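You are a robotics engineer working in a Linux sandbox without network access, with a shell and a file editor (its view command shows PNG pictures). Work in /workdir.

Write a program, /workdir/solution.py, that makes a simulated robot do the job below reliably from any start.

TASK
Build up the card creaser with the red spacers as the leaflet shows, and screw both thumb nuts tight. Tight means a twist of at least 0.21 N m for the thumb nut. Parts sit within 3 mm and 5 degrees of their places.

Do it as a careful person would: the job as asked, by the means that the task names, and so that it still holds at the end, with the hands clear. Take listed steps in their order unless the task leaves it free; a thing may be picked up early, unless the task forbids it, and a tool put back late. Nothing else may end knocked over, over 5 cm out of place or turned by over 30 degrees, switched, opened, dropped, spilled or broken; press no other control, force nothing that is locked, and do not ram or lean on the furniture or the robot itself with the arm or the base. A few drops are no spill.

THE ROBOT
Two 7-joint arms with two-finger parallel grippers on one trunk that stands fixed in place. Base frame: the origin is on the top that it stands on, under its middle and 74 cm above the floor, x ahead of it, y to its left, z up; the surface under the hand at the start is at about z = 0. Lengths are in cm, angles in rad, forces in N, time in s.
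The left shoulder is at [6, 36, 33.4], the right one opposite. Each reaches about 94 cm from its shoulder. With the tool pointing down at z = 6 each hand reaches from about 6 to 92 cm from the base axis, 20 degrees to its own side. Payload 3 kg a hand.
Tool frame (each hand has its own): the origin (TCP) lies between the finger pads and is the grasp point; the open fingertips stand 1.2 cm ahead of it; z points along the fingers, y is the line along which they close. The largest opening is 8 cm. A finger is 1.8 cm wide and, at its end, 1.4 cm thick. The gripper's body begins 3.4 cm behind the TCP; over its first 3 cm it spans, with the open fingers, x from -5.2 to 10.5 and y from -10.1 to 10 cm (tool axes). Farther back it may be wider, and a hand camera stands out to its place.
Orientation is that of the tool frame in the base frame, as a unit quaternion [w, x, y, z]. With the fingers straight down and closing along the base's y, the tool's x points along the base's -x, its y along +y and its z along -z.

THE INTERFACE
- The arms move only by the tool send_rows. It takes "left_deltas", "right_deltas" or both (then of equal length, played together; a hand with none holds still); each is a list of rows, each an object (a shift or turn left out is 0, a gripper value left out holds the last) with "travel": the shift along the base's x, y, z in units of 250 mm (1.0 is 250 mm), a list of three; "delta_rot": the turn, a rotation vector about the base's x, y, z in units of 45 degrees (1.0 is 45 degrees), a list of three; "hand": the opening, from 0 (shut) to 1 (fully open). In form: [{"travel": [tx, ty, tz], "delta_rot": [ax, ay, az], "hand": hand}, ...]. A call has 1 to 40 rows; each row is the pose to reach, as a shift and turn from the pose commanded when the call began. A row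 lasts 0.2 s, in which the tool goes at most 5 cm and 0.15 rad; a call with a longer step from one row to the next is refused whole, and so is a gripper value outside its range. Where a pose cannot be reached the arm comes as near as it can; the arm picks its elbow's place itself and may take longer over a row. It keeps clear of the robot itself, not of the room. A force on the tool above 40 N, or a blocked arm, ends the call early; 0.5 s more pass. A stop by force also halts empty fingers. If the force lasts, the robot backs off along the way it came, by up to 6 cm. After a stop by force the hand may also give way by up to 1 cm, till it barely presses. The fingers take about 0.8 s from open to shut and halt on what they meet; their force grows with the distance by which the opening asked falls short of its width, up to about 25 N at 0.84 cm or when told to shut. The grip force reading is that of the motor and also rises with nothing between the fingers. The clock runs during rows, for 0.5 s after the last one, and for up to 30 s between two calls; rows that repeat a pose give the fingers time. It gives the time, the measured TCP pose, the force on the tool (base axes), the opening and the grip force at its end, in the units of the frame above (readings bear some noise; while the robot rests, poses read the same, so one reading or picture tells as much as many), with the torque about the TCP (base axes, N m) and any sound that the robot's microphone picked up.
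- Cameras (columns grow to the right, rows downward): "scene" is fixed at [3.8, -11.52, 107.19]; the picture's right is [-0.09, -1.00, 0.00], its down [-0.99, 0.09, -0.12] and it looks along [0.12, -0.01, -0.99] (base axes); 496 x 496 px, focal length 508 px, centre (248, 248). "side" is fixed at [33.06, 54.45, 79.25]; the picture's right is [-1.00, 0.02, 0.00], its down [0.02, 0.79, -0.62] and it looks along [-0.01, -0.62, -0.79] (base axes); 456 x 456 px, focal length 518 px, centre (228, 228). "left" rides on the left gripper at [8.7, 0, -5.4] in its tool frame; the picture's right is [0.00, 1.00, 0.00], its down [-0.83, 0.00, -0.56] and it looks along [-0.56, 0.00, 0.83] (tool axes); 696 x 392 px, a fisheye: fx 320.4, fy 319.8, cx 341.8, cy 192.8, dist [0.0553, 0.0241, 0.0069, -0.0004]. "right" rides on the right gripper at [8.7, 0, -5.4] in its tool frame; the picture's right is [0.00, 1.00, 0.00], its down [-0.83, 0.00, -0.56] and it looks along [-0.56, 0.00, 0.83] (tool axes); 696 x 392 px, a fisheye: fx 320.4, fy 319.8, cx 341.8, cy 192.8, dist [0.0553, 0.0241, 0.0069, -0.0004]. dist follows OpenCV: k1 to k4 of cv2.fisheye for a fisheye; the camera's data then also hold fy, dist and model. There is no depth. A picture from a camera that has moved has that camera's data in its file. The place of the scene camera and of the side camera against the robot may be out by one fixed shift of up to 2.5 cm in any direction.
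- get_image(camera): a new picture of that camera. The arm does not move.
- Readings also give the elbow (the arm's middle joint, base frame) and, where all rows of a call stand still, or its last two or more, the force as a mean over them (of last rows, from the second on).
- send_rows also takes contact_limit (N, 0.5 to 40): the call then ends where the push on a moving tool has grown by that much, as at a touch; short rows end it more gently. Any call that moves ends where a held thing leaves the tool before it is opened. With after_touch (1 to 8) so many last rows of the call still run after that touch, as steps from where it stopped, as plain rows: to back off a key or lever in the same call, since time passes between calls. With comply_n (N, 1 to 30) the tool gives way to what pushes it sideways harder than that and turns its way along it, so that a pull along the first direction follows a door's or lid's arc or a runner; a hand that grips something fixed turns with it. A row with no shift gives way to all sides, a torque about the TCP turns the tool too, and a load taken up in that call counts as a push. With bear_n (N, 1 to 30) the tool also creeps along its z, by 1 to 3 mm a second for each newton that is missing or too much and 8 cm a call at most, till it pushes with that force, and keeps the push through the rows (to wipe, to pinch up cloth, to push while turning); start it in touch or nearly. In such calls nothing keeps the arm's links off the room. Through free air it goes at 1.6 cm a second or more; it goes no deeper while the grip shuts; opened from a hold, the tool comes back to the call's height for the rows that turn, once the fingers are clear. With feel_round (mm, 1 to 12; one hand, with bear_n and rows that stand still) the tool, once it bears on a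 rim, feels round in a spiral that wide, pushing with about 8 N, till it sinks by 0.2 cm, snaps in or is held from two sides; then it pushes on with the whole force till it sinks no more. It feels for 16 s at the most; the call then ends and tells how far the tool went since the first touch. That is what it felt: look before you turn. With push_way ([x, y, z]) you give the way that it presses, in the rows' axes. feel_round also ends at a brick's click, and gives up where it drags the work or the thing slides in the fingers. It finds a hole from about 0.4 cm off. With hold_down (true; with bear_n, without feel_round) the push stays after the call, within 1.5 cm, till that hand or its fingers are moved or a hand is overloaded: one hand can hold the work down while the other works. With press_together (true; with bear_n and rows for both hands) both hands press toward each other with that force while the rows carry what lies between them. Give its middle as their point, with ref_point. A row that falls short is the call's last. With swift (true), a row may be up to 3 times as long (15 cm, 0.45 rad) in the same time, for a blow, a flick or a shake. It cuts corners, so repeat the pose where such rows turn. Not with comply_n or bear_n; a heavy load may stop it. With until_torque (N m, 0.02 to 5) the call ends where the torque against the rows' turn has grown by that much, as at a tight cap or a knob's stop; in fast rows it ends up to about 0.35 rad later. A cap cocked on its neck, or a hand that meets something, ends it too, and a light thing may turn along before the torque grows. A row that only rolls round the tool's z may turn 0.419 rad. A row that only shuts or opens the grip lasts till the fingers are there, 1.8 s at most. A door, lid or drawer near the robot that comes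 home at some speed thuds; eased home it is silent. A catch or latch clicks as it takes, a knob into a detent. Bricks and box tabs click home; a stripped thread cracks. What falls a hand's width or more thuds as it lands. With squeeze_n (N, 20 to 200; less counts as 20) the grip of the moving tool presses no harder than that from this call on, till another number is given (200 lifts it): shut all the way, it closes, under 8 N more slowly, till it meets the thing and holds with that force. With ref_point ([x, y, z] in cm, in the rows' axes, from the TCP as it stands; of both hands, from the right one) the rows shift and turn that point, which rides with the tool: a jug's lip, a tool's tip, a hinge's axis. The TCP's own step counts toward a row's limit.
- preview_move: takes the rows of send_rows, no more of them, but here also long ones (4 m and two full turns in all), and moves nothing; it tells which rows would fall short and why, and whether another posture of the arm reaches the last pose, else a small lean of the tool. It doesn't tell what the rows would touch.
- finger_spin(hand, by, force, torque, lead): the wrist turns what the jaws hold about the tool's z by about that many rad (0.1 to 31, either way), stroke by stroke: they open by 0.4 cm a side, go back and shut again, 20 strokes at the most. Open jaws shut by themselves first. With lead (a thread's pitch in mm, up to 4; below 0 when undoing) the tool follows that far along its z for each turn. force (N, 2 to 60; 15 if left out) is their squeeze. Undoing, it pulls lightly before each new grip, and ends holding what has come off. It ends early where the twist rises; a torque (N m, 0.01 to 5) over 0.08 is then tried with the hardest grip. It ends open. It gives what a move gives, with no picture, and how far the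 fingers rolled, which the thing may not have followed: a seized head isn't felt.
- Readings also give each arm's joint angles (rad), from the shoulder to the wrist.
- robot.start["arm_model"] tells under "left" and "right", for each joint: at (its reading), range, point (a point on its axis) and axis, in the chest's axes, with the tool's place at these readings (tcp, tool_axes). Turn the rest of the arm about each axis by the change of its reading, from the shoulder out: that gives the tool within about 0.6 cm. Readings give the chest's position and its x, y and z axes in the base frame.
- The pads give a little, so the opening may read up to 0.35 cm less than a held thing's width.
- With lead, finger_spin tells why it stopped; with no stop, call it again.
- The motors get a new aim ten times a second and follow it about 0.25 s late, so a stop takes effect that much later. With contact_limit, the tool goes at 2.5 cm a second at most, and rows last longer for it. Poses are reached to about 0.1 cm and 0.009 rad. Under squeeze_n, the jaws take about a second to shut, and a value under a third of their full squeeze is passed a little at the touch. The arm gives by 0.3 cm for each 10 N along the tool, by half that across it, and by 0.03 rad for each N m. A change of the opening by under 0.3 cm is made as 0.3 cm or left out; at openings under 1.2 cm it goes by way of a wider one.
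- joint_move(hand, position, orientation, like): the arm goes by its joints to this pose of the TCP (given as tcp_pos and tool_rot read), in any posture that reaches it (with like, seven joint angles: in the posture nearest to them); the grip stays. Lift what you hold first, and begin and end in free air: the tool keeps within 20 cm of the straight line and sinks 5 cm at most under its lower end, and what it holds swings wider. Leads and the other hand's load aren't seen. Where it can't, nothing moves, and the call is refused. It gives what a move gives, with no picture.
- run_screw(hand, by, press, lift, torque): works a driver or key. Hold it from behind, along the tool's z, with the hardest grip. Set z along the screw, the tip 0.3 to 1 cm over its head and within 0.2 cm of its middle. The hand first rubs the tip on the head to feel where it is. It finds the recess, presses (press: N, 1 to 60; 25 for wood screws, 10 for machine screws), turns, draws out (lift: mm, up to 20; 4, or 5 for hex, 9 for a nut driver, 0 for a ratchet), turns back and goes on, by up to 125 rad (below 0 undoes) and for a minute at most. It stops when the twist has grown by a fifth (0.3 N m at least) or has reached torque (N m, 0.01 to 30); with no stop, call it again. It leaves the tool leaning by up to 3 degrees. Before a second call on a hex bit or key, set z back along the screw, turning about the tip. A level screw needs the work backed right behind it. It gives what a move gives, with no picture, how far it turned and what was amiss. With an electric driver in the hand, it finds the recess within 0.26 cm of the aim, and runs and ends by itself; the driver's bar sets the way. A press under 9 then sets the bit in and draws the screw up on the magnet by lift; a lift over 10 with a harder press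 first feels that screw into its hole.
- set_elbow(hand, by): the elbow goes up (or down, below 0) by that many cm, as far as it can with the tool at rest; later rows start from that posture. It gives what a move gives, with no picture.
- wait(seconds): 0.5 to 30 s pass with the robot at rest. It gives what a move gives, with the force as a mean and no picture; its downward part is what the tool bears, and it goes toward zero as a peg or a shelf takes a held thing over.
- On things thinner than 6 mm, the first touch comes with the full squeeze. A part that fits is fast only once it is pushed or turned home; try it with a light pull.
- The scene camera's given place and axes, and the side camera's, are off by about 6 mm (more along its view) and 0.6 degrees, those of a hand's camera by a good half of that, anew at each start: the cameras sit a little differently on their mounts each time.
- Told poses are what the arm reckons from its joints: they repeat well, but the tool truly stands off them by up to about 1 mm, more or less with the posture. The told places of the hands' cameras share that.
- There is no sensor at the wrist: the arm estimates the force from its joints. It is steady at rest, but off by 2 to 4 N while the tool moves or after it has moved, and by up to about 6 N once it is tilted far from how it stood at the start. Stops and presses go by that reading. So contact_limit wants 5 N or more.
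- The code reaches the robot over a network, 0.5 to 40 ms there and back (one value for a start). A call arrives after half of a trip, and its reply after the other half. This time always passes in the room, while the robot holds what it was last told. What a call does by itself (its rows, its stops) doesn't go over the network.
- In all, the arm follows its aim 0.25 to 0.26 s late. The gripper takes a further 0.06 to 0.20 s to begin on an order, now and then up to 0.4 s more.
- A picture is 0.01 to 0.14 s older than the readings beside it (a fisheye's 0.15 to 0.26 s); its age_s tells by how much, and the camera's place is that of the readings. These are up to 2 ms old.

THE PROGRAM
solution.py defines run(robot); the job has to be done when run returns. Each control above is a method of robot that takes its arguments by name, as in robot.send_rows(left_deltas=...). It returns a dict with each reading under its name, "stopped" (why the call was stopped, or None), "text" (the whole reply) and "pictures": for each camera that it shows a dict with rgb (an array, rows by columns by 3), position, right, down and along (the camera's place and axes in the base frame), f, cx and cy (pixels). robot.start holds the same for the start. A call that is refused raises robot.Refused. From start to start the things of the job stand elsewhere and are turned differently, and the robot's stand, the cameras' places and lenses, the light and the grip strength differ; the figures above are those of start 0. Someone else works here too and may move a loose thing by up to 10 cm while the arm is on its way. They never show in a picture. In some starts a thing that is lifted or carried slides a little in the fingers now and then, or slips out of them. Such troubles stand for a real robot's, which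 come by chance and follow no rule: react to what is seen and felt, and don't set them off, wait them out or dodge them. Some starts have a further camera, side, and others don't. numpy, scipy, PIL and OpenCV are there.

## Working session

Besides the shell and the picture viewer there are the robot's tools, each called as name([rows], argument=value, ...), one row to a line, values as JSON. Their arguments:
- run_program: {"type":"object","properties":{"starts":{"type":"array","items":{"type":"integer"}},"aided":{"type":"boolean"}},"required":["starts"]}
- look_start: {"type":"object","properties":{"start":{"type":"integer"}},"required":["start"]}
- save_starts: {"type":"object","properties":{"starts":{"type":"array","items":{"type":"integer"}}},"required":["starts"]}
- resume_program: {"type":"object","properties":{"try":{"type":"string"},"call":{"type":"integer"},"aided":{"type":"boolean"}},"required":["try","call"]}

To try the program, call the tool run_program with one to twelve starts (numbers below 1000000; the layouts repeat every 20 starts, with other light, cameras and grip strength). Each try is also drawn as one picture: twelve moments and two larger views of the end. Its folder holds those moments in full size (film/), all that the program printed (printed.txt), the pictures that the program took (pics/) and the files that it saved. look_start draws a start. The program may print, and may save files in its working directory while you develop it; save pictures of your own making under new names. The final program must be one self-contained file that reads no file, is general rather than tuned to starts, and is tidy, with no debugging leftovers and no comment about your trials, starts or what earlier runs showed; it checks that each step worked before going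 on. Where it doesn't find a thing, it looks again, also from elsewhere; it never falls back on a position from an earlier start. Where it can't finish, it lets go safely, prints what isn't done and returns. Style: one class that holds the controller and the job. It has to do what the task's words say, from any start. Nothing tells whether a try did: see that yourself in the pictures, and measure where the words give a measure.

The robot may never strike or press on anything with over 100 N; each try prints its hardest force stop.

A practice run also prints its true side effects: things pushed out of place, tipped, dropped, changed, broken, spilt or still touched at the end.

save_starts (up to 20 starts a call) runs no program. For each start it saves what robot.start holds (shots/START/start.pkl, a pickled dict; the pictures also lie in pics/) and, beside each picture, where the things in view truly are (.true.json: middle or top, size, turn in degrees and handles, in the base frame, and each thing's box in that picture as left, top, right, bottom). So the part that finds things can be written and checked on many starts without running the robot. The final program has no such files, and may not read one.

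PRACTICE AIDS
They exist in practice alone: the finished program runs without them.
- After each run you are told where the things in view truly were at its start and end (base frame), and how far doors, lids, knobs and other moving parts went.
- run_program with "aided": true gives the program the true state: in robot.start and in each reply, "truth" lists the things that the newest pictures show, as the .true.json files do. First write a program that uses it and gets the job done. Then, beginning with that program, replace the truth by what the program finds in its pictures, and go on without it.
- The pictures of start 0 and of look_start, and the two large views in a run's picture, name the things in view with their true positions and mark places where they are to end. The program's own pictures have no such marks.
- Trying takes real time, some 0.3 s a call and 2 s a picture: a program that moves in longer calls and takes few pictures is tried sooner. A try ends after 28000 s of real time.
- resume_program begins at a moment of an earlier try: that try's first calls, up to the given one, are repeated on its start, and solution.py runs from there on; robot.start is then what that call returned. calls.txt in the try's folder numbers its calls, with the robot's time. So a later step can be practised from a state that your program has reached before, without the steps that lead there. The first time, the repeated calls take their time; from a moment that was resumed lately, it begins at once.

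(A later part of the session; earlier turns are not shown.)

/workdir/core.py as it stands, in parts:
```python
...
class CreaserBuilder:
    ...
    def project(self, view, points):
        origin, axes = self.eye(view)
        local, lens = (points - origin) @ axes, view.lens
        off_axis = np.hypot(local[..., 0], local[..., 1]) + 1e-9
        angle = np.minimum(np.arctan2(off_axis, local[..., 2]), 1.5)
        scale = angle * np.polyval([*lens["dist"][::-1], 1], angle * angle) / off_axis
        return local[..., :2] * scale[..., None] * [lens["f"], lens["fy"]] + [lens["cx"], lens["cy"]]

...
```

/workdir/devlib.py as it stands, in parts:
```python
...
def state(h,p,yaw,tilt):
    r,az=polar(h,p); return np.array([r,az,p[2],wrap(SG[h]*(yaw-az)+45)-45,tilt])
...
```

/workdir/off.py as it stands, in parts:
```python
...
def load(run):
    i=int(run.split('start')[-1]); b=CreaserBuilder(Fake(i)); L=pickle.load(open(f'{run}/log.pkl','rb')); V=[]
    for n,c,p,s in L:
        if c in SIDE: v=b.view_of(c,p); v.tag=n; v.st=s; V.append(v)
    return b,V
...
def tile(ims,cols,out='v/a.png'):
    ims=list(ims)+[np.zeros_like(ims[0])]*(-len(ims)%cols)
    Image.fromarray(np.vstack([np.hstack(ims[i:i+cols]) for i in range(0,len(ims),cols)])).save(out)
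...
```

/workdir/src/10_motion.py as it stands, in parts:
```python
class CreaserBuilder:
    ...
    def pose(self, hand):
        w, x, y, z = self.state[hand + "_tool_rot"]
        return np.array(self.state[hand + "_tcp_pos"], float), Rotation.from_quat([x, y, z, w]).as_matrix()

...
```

```bash
cd /workdir; head -90 runs/018_start9/trace.txt | cut -c1-330
```

```text
[61 t79 r104] SURVEY [23.52 -2.95  0.7 ] {'l0': [0.2, 0.3, 0.6], 'l1': [0.3, 0.2, 0.1], 'r0': [0.1, -0.0, -0.5], 'r1': [-0.1, -0.1, -0.2]} missing [] nut21.6,-28.3/1.00 nut40.9,-18.1/1.00 spa21.0,9.7/0.99 bri40.4,21.2/0.99 sho25.0,-34.9/0.98 sho25.0,29.0/0.98 col32.6,10.5/0.97 col14.4,2.6/0.97 col35.0,-9.1/0.95 rol37.1,-31.4/0.9
[61 t79 r107] PICK collar [14.36  2.63  0.6 ] left [195.   0.] gap 1.4
[70 t99 r124]     seek pick 18 [14.41  2.62  0.6 ] d [ 0.5  -0.07  0.  ] rot [0. 0. 0.] [0.79] 0.79
[74 t104 r131]     fit pick [18, 19] [14.44  2.64  0.69] d [0.3  0.16 0.86] rot [0. 0. 0.] [0.75 0.55]
[77 t106 r134]     fit pick [20] [14.41  2.6   0.69] d [-0.28 -0.6   0.  ] rot [0. 0. 0.] [0.57]
[78 t108 r136]   held [-0.03  0.05  0.67] open 2.7
[80 t109 r139]     fit inspect_hold [21] [14.43  2.61  7.61] d [-0.   -0.43  0.38] rot [0.  1.7 0. ] [0.55]
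[87 t120 r153]   SETDOWN [35.52  3.05  0.6 ]
[87 t120 r154] PICK collar [35.52  3.05  0.6 ] right [75.  0.] gap 2.4
[94 t131 r165]     seek pick 22 [35.52  3.01  0.6 ] d [-0.06 -0.42  0.  ] rot [0. 0. 0.] [0.83] 0.83
[98 t136 r172]     fit pick [22, 23] [35.52  3.07  0.51] d [-0.04  0.56 -0.88] rot [0. 0. 0.] [0.8  0.58]
[101 t138 r176]     fit pick [24] [35.46  3.13  0.51] d [-0.58  0.68  0.  ] rot [0. 0. 0.] [0.57]
[102 t140 r178]   held [-0.13  0.07  0.83] open 2.67
[106 t143 r184]     fit inspect_hold [25] [23.56 -0.11 16.15] d [-0.   -0.53  0.18] rot [ 0.   0.3 -0. ] [0.63]
[107 t144 r185]     settle 1 [-0.2  -0.04 -0.36]
[108 t149 r190]     send_rows STOP stopped in row 21 (right hand): the force on the tool changed by as mu [23.6  -0.16 13.06] [-1.4, 0.1, 0.2]  open 2.67
[111 t152 r195]     fit inspect_hold [26] [23.58 -0.19 15.08] d [-0.   -0.38  0.56] rot [0.  0.1 0. ] [0.63]
[115 t155 r198]     settle 4 [ 0.4  -0.04  0.54]
[116 t160 r203]     send_rows STOP stopped in row 22 (right hand): the force on the tool changed by as mu [23.54 -0.23 13.07] [-1.3, 1.1, -0.9]  open 2.67
[119 t162 r208]     fit inspect_hold [27] [23.66 -0.19 15.06] d [-0.   -0.63  0.44] rot [-0.   0.3 -0. ] [0.63]
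[123 t165 r211]     settle 4 [ 0.1   0.66 -0.16]
[124 t170 r215]     send_rows STOP stopped in row 18 (right hand): the force on the tool changed by as mu [23.62 -0.4  13.25] [-0.5, -1.3, -0.1]  open 2.67
[127 t172 r220]     fit inspect_hold [28] [23.55 -0.24 15.08] d [ 0.   -0.49  0.27] rot [-0.  -0.3 -0. ] [0.66]
[131 t175 r223]     settle 4 [ 0.7   0.26 -0.05]
[132 t183 r230]   ON collar (0,) [23.53 -0.12 10.74] err [-0.8   1.06 79.64]
[139 t190 r237]     fit height_on_shaft [29, 30] [23.54 -0.1   1.89] d [ 0.06 -0.   -0.61] rot [0. 0. 0.] [0.58 0.7 ]
[139 t190 r238] PICK collar [34.97 -9.07  0.6 ] left [285.   0.] gap 2.7
[146 t202 r251]     seek pick 31 [34.99 -9.04  0.6 ] d [0.23 0.3  0.  ] rot [0. 0. 0.] [0.78] 0.78
[150 t208 r257]     fit pick [31, 32] [35.   -9.07  0.55] d [ 0.11 -0.31 -0.48] rot [0. 0. 0.] [0.76 0.39]
[153 t210 r261]     fit pick [33] [35.02 -9.07  0.55] d [0.48 0.13 0.  ] rot [0. 0. 0.] [0.45]
[154 t211 r263]   held [-0.06  0.05  0.87] open 2.7
[158 t214 r268]     fit inspect_hold [34] [23.58 -5.71 16.27] d [ 0.    0.37 -0.88] rot [-0.   1.4  0. ] [0.53]
[158 t214 r269]     seek inspect_hold 34 [23.56 -6.04 15.91] d [-3.34  0.2   2.73] rot [-0.  4. -0.] [0.7] 0.7
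[162 t218 r273]     settle 4 [ 0.31 -0.44  0.53]
[163 t223 r279]     send_rows STOP stopped in row 23 (left hand): the force on the tool changed by as muc [23.51 -5.4  13.21] [-0.1, 0.1, 3.2]  open 2.7
[166 t226 r283]     fit inspect_hold [35] [23.49 -5.69 15.15] d [-0.    0.1   0.46] rot [ 0.  -0.1  0. ] [0.64]
[170 t229 r287]     settle 4 [0.41 0.06 0.13]
[171 t234 r292]     send_rows STOP stopped in row 23 (left hand): the force on the tool changed by as muc [23.53 -5.39 13.22] [0.2, 0.0, 2.0]  open 2.7
[174 t237 r297]     fit inspect_hold [36] [23.56 -5.78 15.07] d [0.   0.18 0.3 ] rot [0. 0. 0.] [0.66]
[178 t240 r301]     settle 4 [-0.19 -0.54 -0.66]
[179 t243 r304]     send_rows STOP stopped in row 13 (left hand): the force on the tool changed by as muc [23.48 -5.3  14.35] [1.0, -3.7, 1.2]  open 2.7
[182 t246 r308]     fit inspect_hold [37] [23.59 -5.49 15.2 ] d [0.   0.12 0.44] rot [ 0.  -0.2  0. ] [0.71]
[186 t249 r313]     settle 4 [-0.19 -0.15  0.33]
[187 t254 r320]     send_rows STOP stopped in row 26 (left hand): the force on the tool changed by as muc [23.48 -5.61 12.7 ] [0.8, -4.2, 1.7]  open 2.7
[187 t254 r320]   ON collar (1,) [23.48 -5.61 12.7 ] err [ 0.01 -3.04 95.83]
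[194 t262 r331]     fit height_on_shaft [38, 39] [23.53 -5.8   1.91] d [-0.15 -0.21 -0.97] rot [0. 0. 0.] [0.49 0.72]
[194 t262 r331] PICK wheel [19.96 17.51  0.8 ] right [135.   0.] gap 1.1
[202 t274 r340]     seek pick 40 [19.98 17.55  0.8 ] d [0.23 0.39 0.  ] rot [0. 0. 0.] [0.49] 0.49
[202 t274 r340] >>> Setback: the wheel is no longer where it was.
[225 t309 r379] SURVEY [23.52 -2.95  0.7 ] {'l0': [0.2, 0.3, 0.6], 'l1': [0.3, 0.2, 0.1], 'r0': [0.1, -0.0, -0.5], 'r1': [-0.1, -0.1, -0.2]} missing [] spa21.0,9.7/1.00 nut21.5,-28.3/1.00 nut40.9,-18.1/0.99 bri40.4,21.2/0.98 spa49.5,-32.8/0.97 sho25.0,-34.9/0.96 rol37.1,-31.4/0.95 col32.6,10.5/0.95 sho25.0,29.0/0.94 rol13.3,-16.
[225 t309 r380] PICK wheel [19.95 17.5   0.8 ] right [60.  0.] gap 1.2
[233 t324 r395]     seek pick 47 [19.82 17.36  0.8 ] d [-1.26 -1.45  0.  ] rot [0. 0. 0.] [0.59] 0.59
[237 t330 r400]     fit pick [47, 48] [19.97 17.65  0.64] d [ 1.42  2.94 -1.59] rot [0. 0. 0.] [0.4  0.52]
[240 t332 r405]     fit pick [49] [20.   17.65  0.64] d [-0.29  0.31  0.  ] rot [0. 0. 0.] [0.56]
[241 t334 r406]   held [-0.3   0.04  0.74] open 5.52
[245 t337 r413]     fit inspect_hold [50] [23.57 -0.07 16.34] d [ 0.    0.23 -0.12] rot [-0.   0.6 -0. ] [0.51]
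[246 t338 r414]     settle 1 [-0.22 -0.11  0.23]
[247 t344 r419]     send_rows STOP stopped in row 27 (right hand): the force on the tool changed by as mu [23.52 -0.28 12.33] [-1.8, 3.9, -2.0]  open 5.52
[247 t344 r419]   ON wheel (0,) [23.52 -0.28 12.33] err [-0.52  1.19 82.43]
[254 t352 r428]     fit height_on_shaft [51, 52] [23.48 -0.08  3.08] d [-0.51  0.23 -2.67] rot [0. 0. 0.] [0.45 0.49]
[254 t352 r428] PICK roller [ 13.26 -16.29   0.8 ] left [240.   0.] gap 1.5
[263 t364 r440]     seek pick 53 [ 13.34 -16.3    0.8 ] d [ 0.8  -0.13  0.  ] rot [0. 0. 0.] [0.64] 0.64
[267 t370 r447]     fit pick [53, 54] [ 13.24 -16.45   0.69] d [-0.95 -1.42 -1.06] rot [0. 0. 0.] [0.51 0.51]
[270 t372 r452]     fit pick [55] [ 13.28 -16.47   0.69] d [ 0.41 -0.27  0.  ] rot [0. 0. 0.] [0.46]
[271 t374 r454]   held [-0.19  0.05  0.69] open 5.51
[275 t377 r461]     fit inspect_hold [56] [23.63 -5.8  16.4 ] d [ 0.    0.32 -0.01] rot [-0.  -0.1 -0. ] [0.42]
[279 t380 r465]     settle 4 [ 0.61  0.3  -0.92]
[280 t388 r473]   ON roller (1,) [23.47 -5.68 10.79] err [-0.29 -0.9  66.98]
[287 t396 r482]     fit height_on_shaft [57, 58] [23.58 -5.81  3.28] d [ 0.36 -0.32 -1.25] rot [0. 0. 0.] [0.47 0.49]
[287 t396 r482] PICK spacer [20.98  9.71  2.4 ] right [135.   0.] gap 2.0
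[294 t407 r492]     seek pick 59 [21.03  9.62  2.4 ] d [ 0.52 -0.87  0.  ] rot [0. 0. 0.] [0.64] 0.64
[298 t412 r497]     fit pick [59, 60] [20.95  9.69  2.28] d [-0.82  0.64 -1.19] rot [0. 0. 0.] [0.73 0.57]
[299 t414 r499] >>> Setback: the spacer is not between the fingers.
[321 t446 r537] SURVEY [23.52 -2.95  0.7 ] {'l0': [0.2, 0.3, 0.6], 'l1': [0.3, 0.2, 0.1], 'r0': [0.1, -0.0, -0.5], 'r1': [-0.1, -0.1, -0.2]} missing [] nut21.6,-28.4/1.00 nut40.9,-18.1/1.00 spa21.0,9.7/0.99 bri40.4,21.2/0.98 sho25.0,-34.9/0.96 col32.6,10.5/0.95 sho25.1,29.0/0.95 rol37.1,-31.4/0.93 col29.9,-17.3/0.90 whe45.7,32.0
[321 t446 r538] PICK spacer [20.99  9.71  2.4 ] right [135.   0.] gap 2.0
[328 t460 r548]     seek pick 67 [21.    9.65  2.4 ] d [ 0.08 -0.66  0.  ] rot [0. 0. 0.] [0.69] 0.69
[332 t465 r553]     fit pick [67, 68] [20.93  9.71  2.28] d [-0.67  0.6  -1.2 ] rot [0. 0. 0.] [0.74 0.64]
[333 t467 r554] >>> Setback: the spacer is not between the fingers.
[355 t499 r588] SURVEY [23.52 -2.95  0.7 ] {'l0': [0.2, 0.3, 0.6], 'l1': [0.3, 0.2, 0.1], 'r0': [0.1, -0.0, -0.5], 'r1': [-0.1, -0.1, -0.2]} missing [] col32.6,10.5/1.00 nut21.6,-28.4/1.00 bri40.4,21.2/0.99 spa21.0,9.7/0.99 nut40.9,-18.1/0.99 sho25.0,-34.9/0.98 sho25.0,29.0/0.94 rol37.1,-31.4/0.90 col29.9,-17.3/0.90 spa49.5,-32.
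[355 t499 r589] PICK spacer [20.99  9.71  2.4 ] right [135.   0.] gap 2.0
[362 t512 r599]     seek pick 75 [21.04  9.63  2.4 ] d [ 0.5  -0.81  0.  ] rot [0. 0. 0.] [0.69] 0.69
[366 t517 r604]     fit pick [75, 76] [20.96  9.68  2.29] d [-0.75  0.5  -1.07] rot [0. 0. 0.] [0.77 0.56]
[367 t519 r605] >>> Setback: the spacer is not between the fingers.
[389 t553 r638] SURVEY [23.52 -2.95  0.7 ] {'l0': [0.2, 0.3, 0.6], 'l1': [0.3, 0.2, 0.1], 'r0': [0.1, -0.0, -0.5], 'r1': [-0.1, -0.1, -0.2]} missing [] nut21.6,-28.3/0.99 bri40.4,21.2/0.99 sho25.0,-34.9/0.98 nut40.8,-18.1/0.98 spa21.0,9.7/0.98 col32.6,10.5/0.96 rol37.1,-31.4/0.95 sho25.0,29.1/0.93 col29.9,-17.3/0.92 whe45.7,32.0
[389 t553 r638] PICK spacer [20.99  9.71  2.4 ] right [135.   0.] gap 2.0
[396 t567 r651]     seek pick 83 [21.03  9.64  2.4 ] d [ 0.45 -0.72  0.  ] rot [0. 0. 0.] [0.72] 0.72
[400 t572 r656]     fit pick [83, 84] [20.95  9.71  2.26] d [-0.86  0.65 -1.4 ] rot [0. 0. 0.] [0.73 0.65]
[401 t574 r657] >>> Setback: the spacer is not between the fingers.
[423 t606 r689] SURVEY [23.52 -2.95  0.7 ] {'l0': [0.2, 0.3, 0.6], 'l1': [0.3, 0.2, 0.1], 'r0': [0.1, -0.0, -0.5], 'r1': [-0.1, -0.1, -0.2]} missing [] nut21.6,-28.3/1.00 spa21.0,9.7/0.99 nut40.9,-18.1/0.99 bri40.4,21.2/0.99 sho25.0,-34.9/0.98 col32.6,10.5/0.97 sho25.0,29.0/0.96 rol37.1,-31.4/0.91 col29.9,-17.3/0.90 whe45.7,32.0
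[423 t606 r689] PICK spacer [20.99  9.7   2.4 ] right [135.   0.] gap 2.0
```

```bash
cd /workdir; sed -n 24,60p runs/018_start8/trace.txt | cut -c1-250; sed -n 24,40p runs/018_start16/trace.txt | cut -c1-250; sed -n 100,126p runs/018_start8/calls.txt | cut -c1-250
```

```text
[106 t145 r188] PICK wheel [ 11.23 -13.06   0.8 ] left [330.   0.] gap 1.8
[109 t148 r190] >>> Setback: the robot refused joint_move: it found no way there; nothing moved.
[109 t148 r190] PICK wheel [ 11.23 -13.06   0.8 ] left [345.   0.] gap 2.4
[114 t155 r198]     seek pick 25 [ 11.16 -12.98   0.8 ] d [-0.62  0.75  0.  ] rot [0. 0. 0.] [0.61] 0.61
[118 t161 r204]     fit pick [25, 26] [ 11.44 -13.04   0.69] d [ 2.78 -0.6  -1.12] rot [0. 0. 0.] [0.47 0.63]
[121 t164 r208]     fit pick [27] [ 11.44 -13.06   0.69] d [ 0.04 -0.07  0.  ] rot [0. 0. 0.] [0.59]
[122 t165 r210]   held [-0.28 -0.01  0.67] open 5.45
[123 t165 r210] >>> Setback: the robot refused joint_move: it found no way there; nothing moved.
[126 t168 r214]     fit inspect_hold [28] [ 11.47 -13.01   7.67] d [-0.    0.25 -0.35] rot [-0.  -0.1 -0. ] [0.53]
[127 t168 r215] >>> Setback: the robot refused joint_move: it found no way there; nothing moved.
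[130 t170 r218]     fit inspect_hold [29] [ 11.47 -13.01   7.68] d [ 0.    0.28 -0.41] rot [-0.  -0.1 -0. ] [0.53]
[131 t170 r218] >>> Setback: the robot refused joint_move: it found no way there; nothing moved.
[134 t173 r222]     fit inspect_hold [30] [ 11.47 -13.01   7.67] d [ 0.    0.25 -0.36] rot [-0.  -0.1 -0. ] [0.53]
[135 t173 r222] >>> Setback: the robot refused joint_move: it found no way there; nothing moved.
[138 t176 r226]     fit inspect_hold [31] [ 11.47 -13.01   7.67] d [ 0.    0.25 -0.35] rot [-0.  -0.1 -0. ] [0.53]
[139 t176 r226] >>> Setback: the robot refused joint_move: it found no way there; nothing moved.
[142 t179 r230]     fit inspect_hold [32] [ 11.47 -13.01   7.68] d [ 0.    0.28 -0.41] rot [-0.  -0.1  0. ] [0.52]
[142 t179 r230] >>> Setback: the left arm has no clear way to [ 38. -15.   8.].
[145 t182 r234]     fit inspect_hold [33] [ 11.47 -13.01   7.67] d [ 0.    0.25 -0.36] rot [ 0.  -0.1  0. ] [0.53]
[146 t182 r235] >>> Setback: the robot refused joint_move: it found no way there; nothing moved.
[149 t185 r240]     fit inspect_hold [34] [ 11.47 -13.01   7.67] d [-0.    0.25 -0.36] rot [-0.  -0.2 -0. ] [0.53]
[149 t185 r240] >>> Setback: the left arm has no clear way to [ 37. -19.   8.].
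[149 t185 r240] >>> Not done: wheel, roller, spacer, spacer, wheel, roller, collar, collar, bridge, nut, nut
[144 t201 r249] PICK wheel [31.33 21.96  0.8 ] right [105.   0.] gap 3.0
[152 t217 r264]     seek pick 37 [31.32 21.84  0.8 ] d [-0.08 -1.18  0.  ] rot [0. 0. 0.] [0.46] 0.46
[152 t217 r264] >>> Setback: the wheel is no longer where it was.
[175 t251 r300] SURVEY [23.53 -3.03  0.7 ] {'r0': [0.0, -0.0, 0.0], 'r1': [0.1, -0.3, 0.0], 'l0': [0.1, 0.4, 0.3], 'l1': [-0.1, -0.0, -0.2]} missing [] sho25.1,-35.0/0.99 nut36.0,-13.9/0.99 sho25.0,28.9/0.99 nut34.0,-19.4/0.99 spa20.4,26.3/0.97 col11
[175 t251 r301] PICK wheel [31.32 21.98  0.8 ] right [105.   0.] gap 3.0
[180 t259 r309]     seek pick 44 [31.26 21.9   0.8 ] d [-0.65 -0.76  0.  ] rot [0. 0. 0.] [0.49] 0.49
[180 t259 r309] >>> Setback: the wheel is no longer where it was.
[203 t292 r346] SURVEY [23.53 -3.03  0.7 ] {'r0': [0.0, -0.0, 0.0], 'r1': [0.1, -0.3, 0.0], 'l0': [0.1, 0.4, 0.3], 'l1': [-0.1, -0.0, -0.2]} missing [] nut36.0,-13.9/0.99 nut34.1,-19.4/0.99 sho25.1,-35.0/0.98 spa20.4,26.3/0.97 sho25.0,28.9/0.97 col11
[203 t292 r347] PICK wheel [31.33 21.97  0.8 ] right [105.   0.] gap 3.0
[208 t301 r354]     seek pick 51 [31.34 21.87  0.8 ] d [ 0.14 -0.95  0.  ] rot [0. 0. 0.] [0.46] 0.46
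[208 t301 r354] >>> Setback: the wheel is no longer where it was.
[231 t334 r395] SURVEY [23.53 -3.03  0.7 ] {'r0': [0.0, -0.0, 0.0], 'r1': [0.1, -0.3, 0.0], 'l0': [0.1, 0.4, 0.3], 'l1': [-0.1, -0.0, -0.2]} missing [] nut36.0,-13.9/0.99 nut34.0,-19.4/0.99 sho25.1,-35.0/0.98 spa20.4,26.3/0.97 sho25.0,28.9/0.97 col11
[231 t334 r396] PICK wheel [31.33 21.98  0.8 ] right [105.   0.] gap 3.0
[236 t343 r403]     seek pick 58 [31.42 22.08  0.8 ] d [0.95 0.97 0.  ] rot [0. 0. 0.] [0.49] 0.49
[236 t343 r403] >>> Setback: the wheel is no longer where it was.
[259 t376 r441] SURVEY [23.53 -3.03  0.7 ] {'r0': [0.0, -0.0, 0.0], 'r1': [0.1, -0.3, 0.0], 'l0': [0.1, 0.4, 0.3], 'l1': [-0.1, -0.0, -0.2]} missing [] nut36.0,-13.9/0.99 nut34.0,-19.4/0.99 sho25.0,28.9/0.98 col11.4,22.3/0.97 spa32.3,-26.1/0.97 spa20
[259 t376 r441] PICK wheel [31.33 21.97  0.8 ] right [105.   0.] gap 3.0
100 138.8 s send_rows
101 140.3 s send_rows
102 141.3 s wait
103 141.3 s get_image
104 144.2 s joint_move
105 145.2 s wait
106 145.2 s get_image
107 146.5 s send_rows
108 147.5 s joint_move
109 148.3 s send_rows
110 153.3 s joint_move
111 154.2 s joint_move
112 155.2 s wait
113 155.2 s get_image
114 155.4 s preview_move
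115 159.8 s send_rows
116 160.8 s wait
117 160.8 s get_image
118 162.5 s send_rows
119 163.5 s wait
120 163.5 s get_image
121 165.1 s send_rows
122 166.7 s wait
123 167.7 s wait
124 167.7 s get_image
125 169.5 s wait
126 170.5 s wait
```

```bash
cd /workdir; cat >> off.py <<'E'
def load2(run):
    b,V=load(run); b.mounts=V[-1].st['info']['mounts']; b.base=V[-1].st['info']['base']; return b,V
def zoom(b,v,P,size=(200,150),k=4):
    c=b.project(v,np.array(P,float)).astype(int); x=int(np.clip(c[0]-size[0]//2,0,696-size[0])); y=int(np.clip(c[1]-size[1]//2,0,392-size[1]))
    return cv2.resize(v.lens['rgb'][y:y+size[1],x:x+size[0]],None,fx=k,fy=k,interpolation=cv2.INTER_CUBIC)
E
python3 - <<'E'
from off import *
b,V=load2('runs/018_start9')
ims=[zoom(b,V[40],[20,17.5,.8],(220,170),3),zoom(b,V[49],[20,17.6,.8],(220,170),3),zoom(b,V[53],[13.3,-16.3,.8],(220,170),3),zoom(b,V[55],[13.3,-16.4,.8],(220,170),3),zoom(b,V[59],[21,9.7,2.4],(220,170),3),zoom(b,V[60],[21,9.7,3],(220,170),3)]
tile(ims,2)
import pickle
C=pickle.load(open('runs/018_start8/calls.pkl','rb'))
for n,c in enumerate(C,1):
    if c[0]=='joint_move' and 105<n<150: print(n,np.round(c[1]['position'],1),np.round(c[1]['like'],2),c[2].get('refused','ok')[:20])
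print(C[121][2]['left_joint angles'])
E
```

```text
108 [ 23.5 -15.9  22. ] [ 1.27  0.14 -0.02  2.2   0.    0.8  -1.89] ok
109 [ 11.2 -13.1  22. ] [ 1.46 -0.    0.    2.39  0.    0.75  0.94] it found no way ther
111 [ 11.2 -13.1  14. ] [1.46 0.17 0.   2.42 0.   0.55 1.2 ] ok
112 [ 11.2 -13.1   8.4] [1.46 0.31 0.   2.42 0.   0.41 1.2 ] ok
123 [ 11.2 -13.   22. ] [ 1.62 -0.   -0.15  2.39 -0.    0.75  1.2 ] it found no way ther
127 [ 11.2 -13.   22. ] [ 1.62 -0.   -0.15  2.39 -0.    0.75  1.21] it found no way ther
131 [ 11.2 -13.   22. ] [ 1.62 -0.   -0.15  2.39 -0.    0.75  1.21] it found no way ther
135 [ 11.2 -13.   22. ] [ 1.62 -0.   -0.15  2.39 -0.    0.75  1.21] it found no way ther
139 [ 11.2 -13.   22. ] [ 1.62 -0.   -0.15  2.39 -0.    0.75  1.21] it found no way ther
146 [ 11.2 -13.   22. ] [ 1.62 -0.   -0.15  2.39 -0.    0.75  1.21] it found no way ther
[1.632, 0.318, -0.15, 2.417, 0.113, 0.414, 1.124]
```

View /workdir/v/a.png

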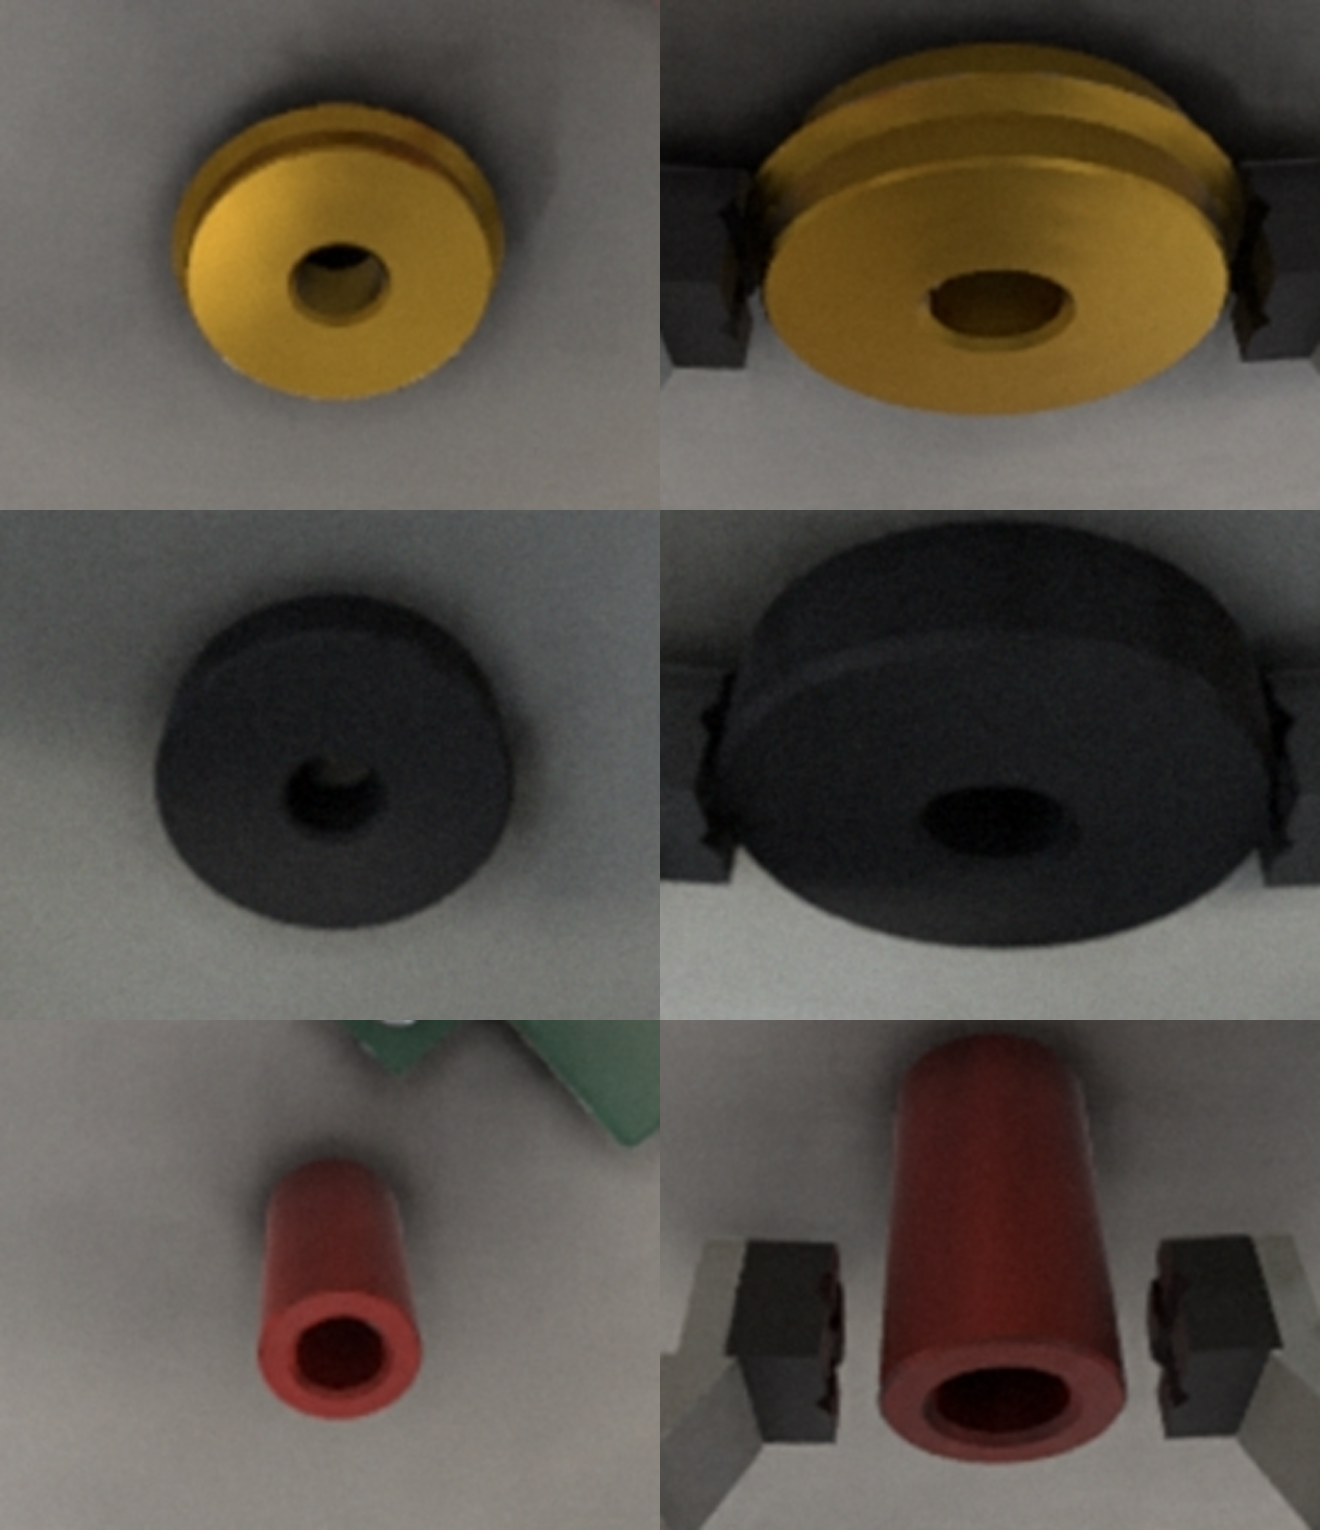

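```bash
cd /workdir; python3 - <<'E'
from off import *
for r in ('007','009','010'):
    b,V=load(f'runs/{r}_start0'); print(r,[(k,v.tag,v.hand[0]) for k,v in enumerate(V)])
E
cat t3.py
```

```text
007 [(0, 'collar over', 'l'), (1, 'collar at', 'l'), (2, 'collar held', 'l'), (3, 'collar hover', 'l'), (4, 'collar down', 'l'), (5, 'collar after', 'l'), (6, 'roller over', 'l'), (7, 'roller at', 'l'), (8, 'roller held', 'l'), (9, 'roller hover', 'l'), (10, 'roller down', 'l'), (11, 'roller after', 'l'), (12, 'wheel over', 'l'), (13, 'wheel at', 'l'), (14, 'wheel held', 'l'), (15, 'wheel hover', 'l'), (16, 'wheel down', 'l'), (17, 'wheel after', 'l'), (18, 'long over', 'l'), (19, 'long at', 'l'), (20, 'long held', 'l'), (21, 'long hover', 'l'), (22, 'long down', 'l'), (23, 'long after', 'l'), (24, 'roller over', 'l'), (25, 'roller at', 'l'), (26, 'roller held', 'l'), (27, 'roller hover', 'l'), (28, 'roller down', 'l'), (29, 'roller after', 'l'), (30, 'collar over', 'l'), (31, 'collar at', 'l'), (32, 'collar held', 'l'), (33, 'collar hover', 'l'), (34, 'collar down', 'l'), (35, 'collar after', 'l'), (36, 'bridge over', 'l'), (37, 'bridge at', 'l'), (38, 'bridge held', 'l'), (39, 'bridge hover', 'l'), (40, 'bridge down', 'l'), (41, 'bridge after', 'l'), (42, 'nut over', 'l'), (43, 'nut at', 'l'), (44, 'nut held', 'l'), (45, 'nut hover', 'l'), (46, 'nut down', 'l'), (47, 'nut after', 'l')]
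009 [(0, 'b', 'l'), (1, 'over', 'l'), (2, 'at', 'l'), (3, 'hover', 'l'), (4, 'down', 'l'), (5, 'up', 'l'), (6, 'up', 'l'), (7, 'up', 'l'), (8, 'up', 'l'), (9, 'up', 'l'), (10, 'up', 'l'), (11, 'up', 'l'), (12, 'up', 'l'), (13, 'up', 'l'), (14, 'up', 'l'), (15, 'down', 'l'), (16, 'up', 'l'), (17, 'after', 'l')]
010 [(0, 'b', 'l'), (1, 'over', 'l'), (2, 'at', 'l'), (3, 'hover', 'l'), (4, 'down', 'l'), (5, 'down', 'l'), (6, 'down', 'l'), (7, 'down', 'l'), (8, 'down', 'l'), (9, 'spin', 'l'), (10, 'spin', 'l')]
from off import *
b,V=load('runs/005_start0'); A=[v for v in V if v.tag=='base']
base=Record(kind='base',centre=np.r_[23.5,-3,.7],axes=np.eye(3))
b.base=b.fit(V,base,[1,1,0,0,0,.1],(10,6,4,2,2),calibrate=True); print(b.base.centre,b.mounts)
W=load('runs/007_start0')[1]
for r,k in(('009','bridge'),('010','nut')):
    for v in load(f'runs/{r}_start0')[1]: v.tag=k+' '+v.tag; W.append(v)
K={'long':'spacer'}; ims=[]
for v in W:
    if not v.tag or len(v.tag.split())<2: continue
    k,w=v.tag.split(); k=K.get(k,k); b.state.update(v.st); p,R=b.pose('left')
    T=[t for t in v.st['truth'] if NAME.get(t['name'])==k]
    if not T or w not in('over','at','held','hover','up'): continue
    t=min(T,key=lambda t:np.linalg.norm(t['centre']-p)); c=np.array(t['centre'])
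    if np.linalg.norm(c[:2]-p[:2])>1: continue
    part=Record(kind=k,centre=c+[.08,-.08,0],axes=b.turn(UP,np.radians(t['yaw'])))
    if w in('over','at'): f=b.fit([v],part,[.3,.3,0,0,0,.1*(k=='bridge')],(8,4,2)); g=b.fit([v],f,[.3,.3,.3,0,0,.1*(k=='bridge')],(4,2))
    else: f=b.fit([v],part,[.3,.3,.3,0,0,0],(8,4,2),frame=R); g=b.fit([v],f,[.3,.3,.3,0,.05,0],(4,2),frame=R)
    print(v.tag.ljust(13),'tcp-rel',((f.centre-p)@R),((g.centre-p)@R),'true',(c-p)@R,'pitch %.1f'%np.degrees(np.arccos(min(1,g.axes[2,2]))),f.agreement,g.agreement,round(b.colour_share(v,f),2))
    if w=='hover' and len(ims)<8: ims.append(draw(b,v,[g],(200,190),2))
tile(ims,4)
```

```bash
cd /workdir; python3 - <<'E'
from off import *
b,V=load('runs/007_start0'); ims=[]
for k in (3,45,39,9,15,21):
    v=V[k]; b.state.update(v.st); p,R=b.pose('left'); s=(110,100) if k in(3,45) else (220,200)
    im=zoom(b,v,p+[0,0,-.6 if k!=21 else -1],s,5 if k in(3,45) else 2.5); ims.append((255*(im/255.)**.75).astype(np.uint8))
tile(ims,3)
E
```

```text
(no output)
```

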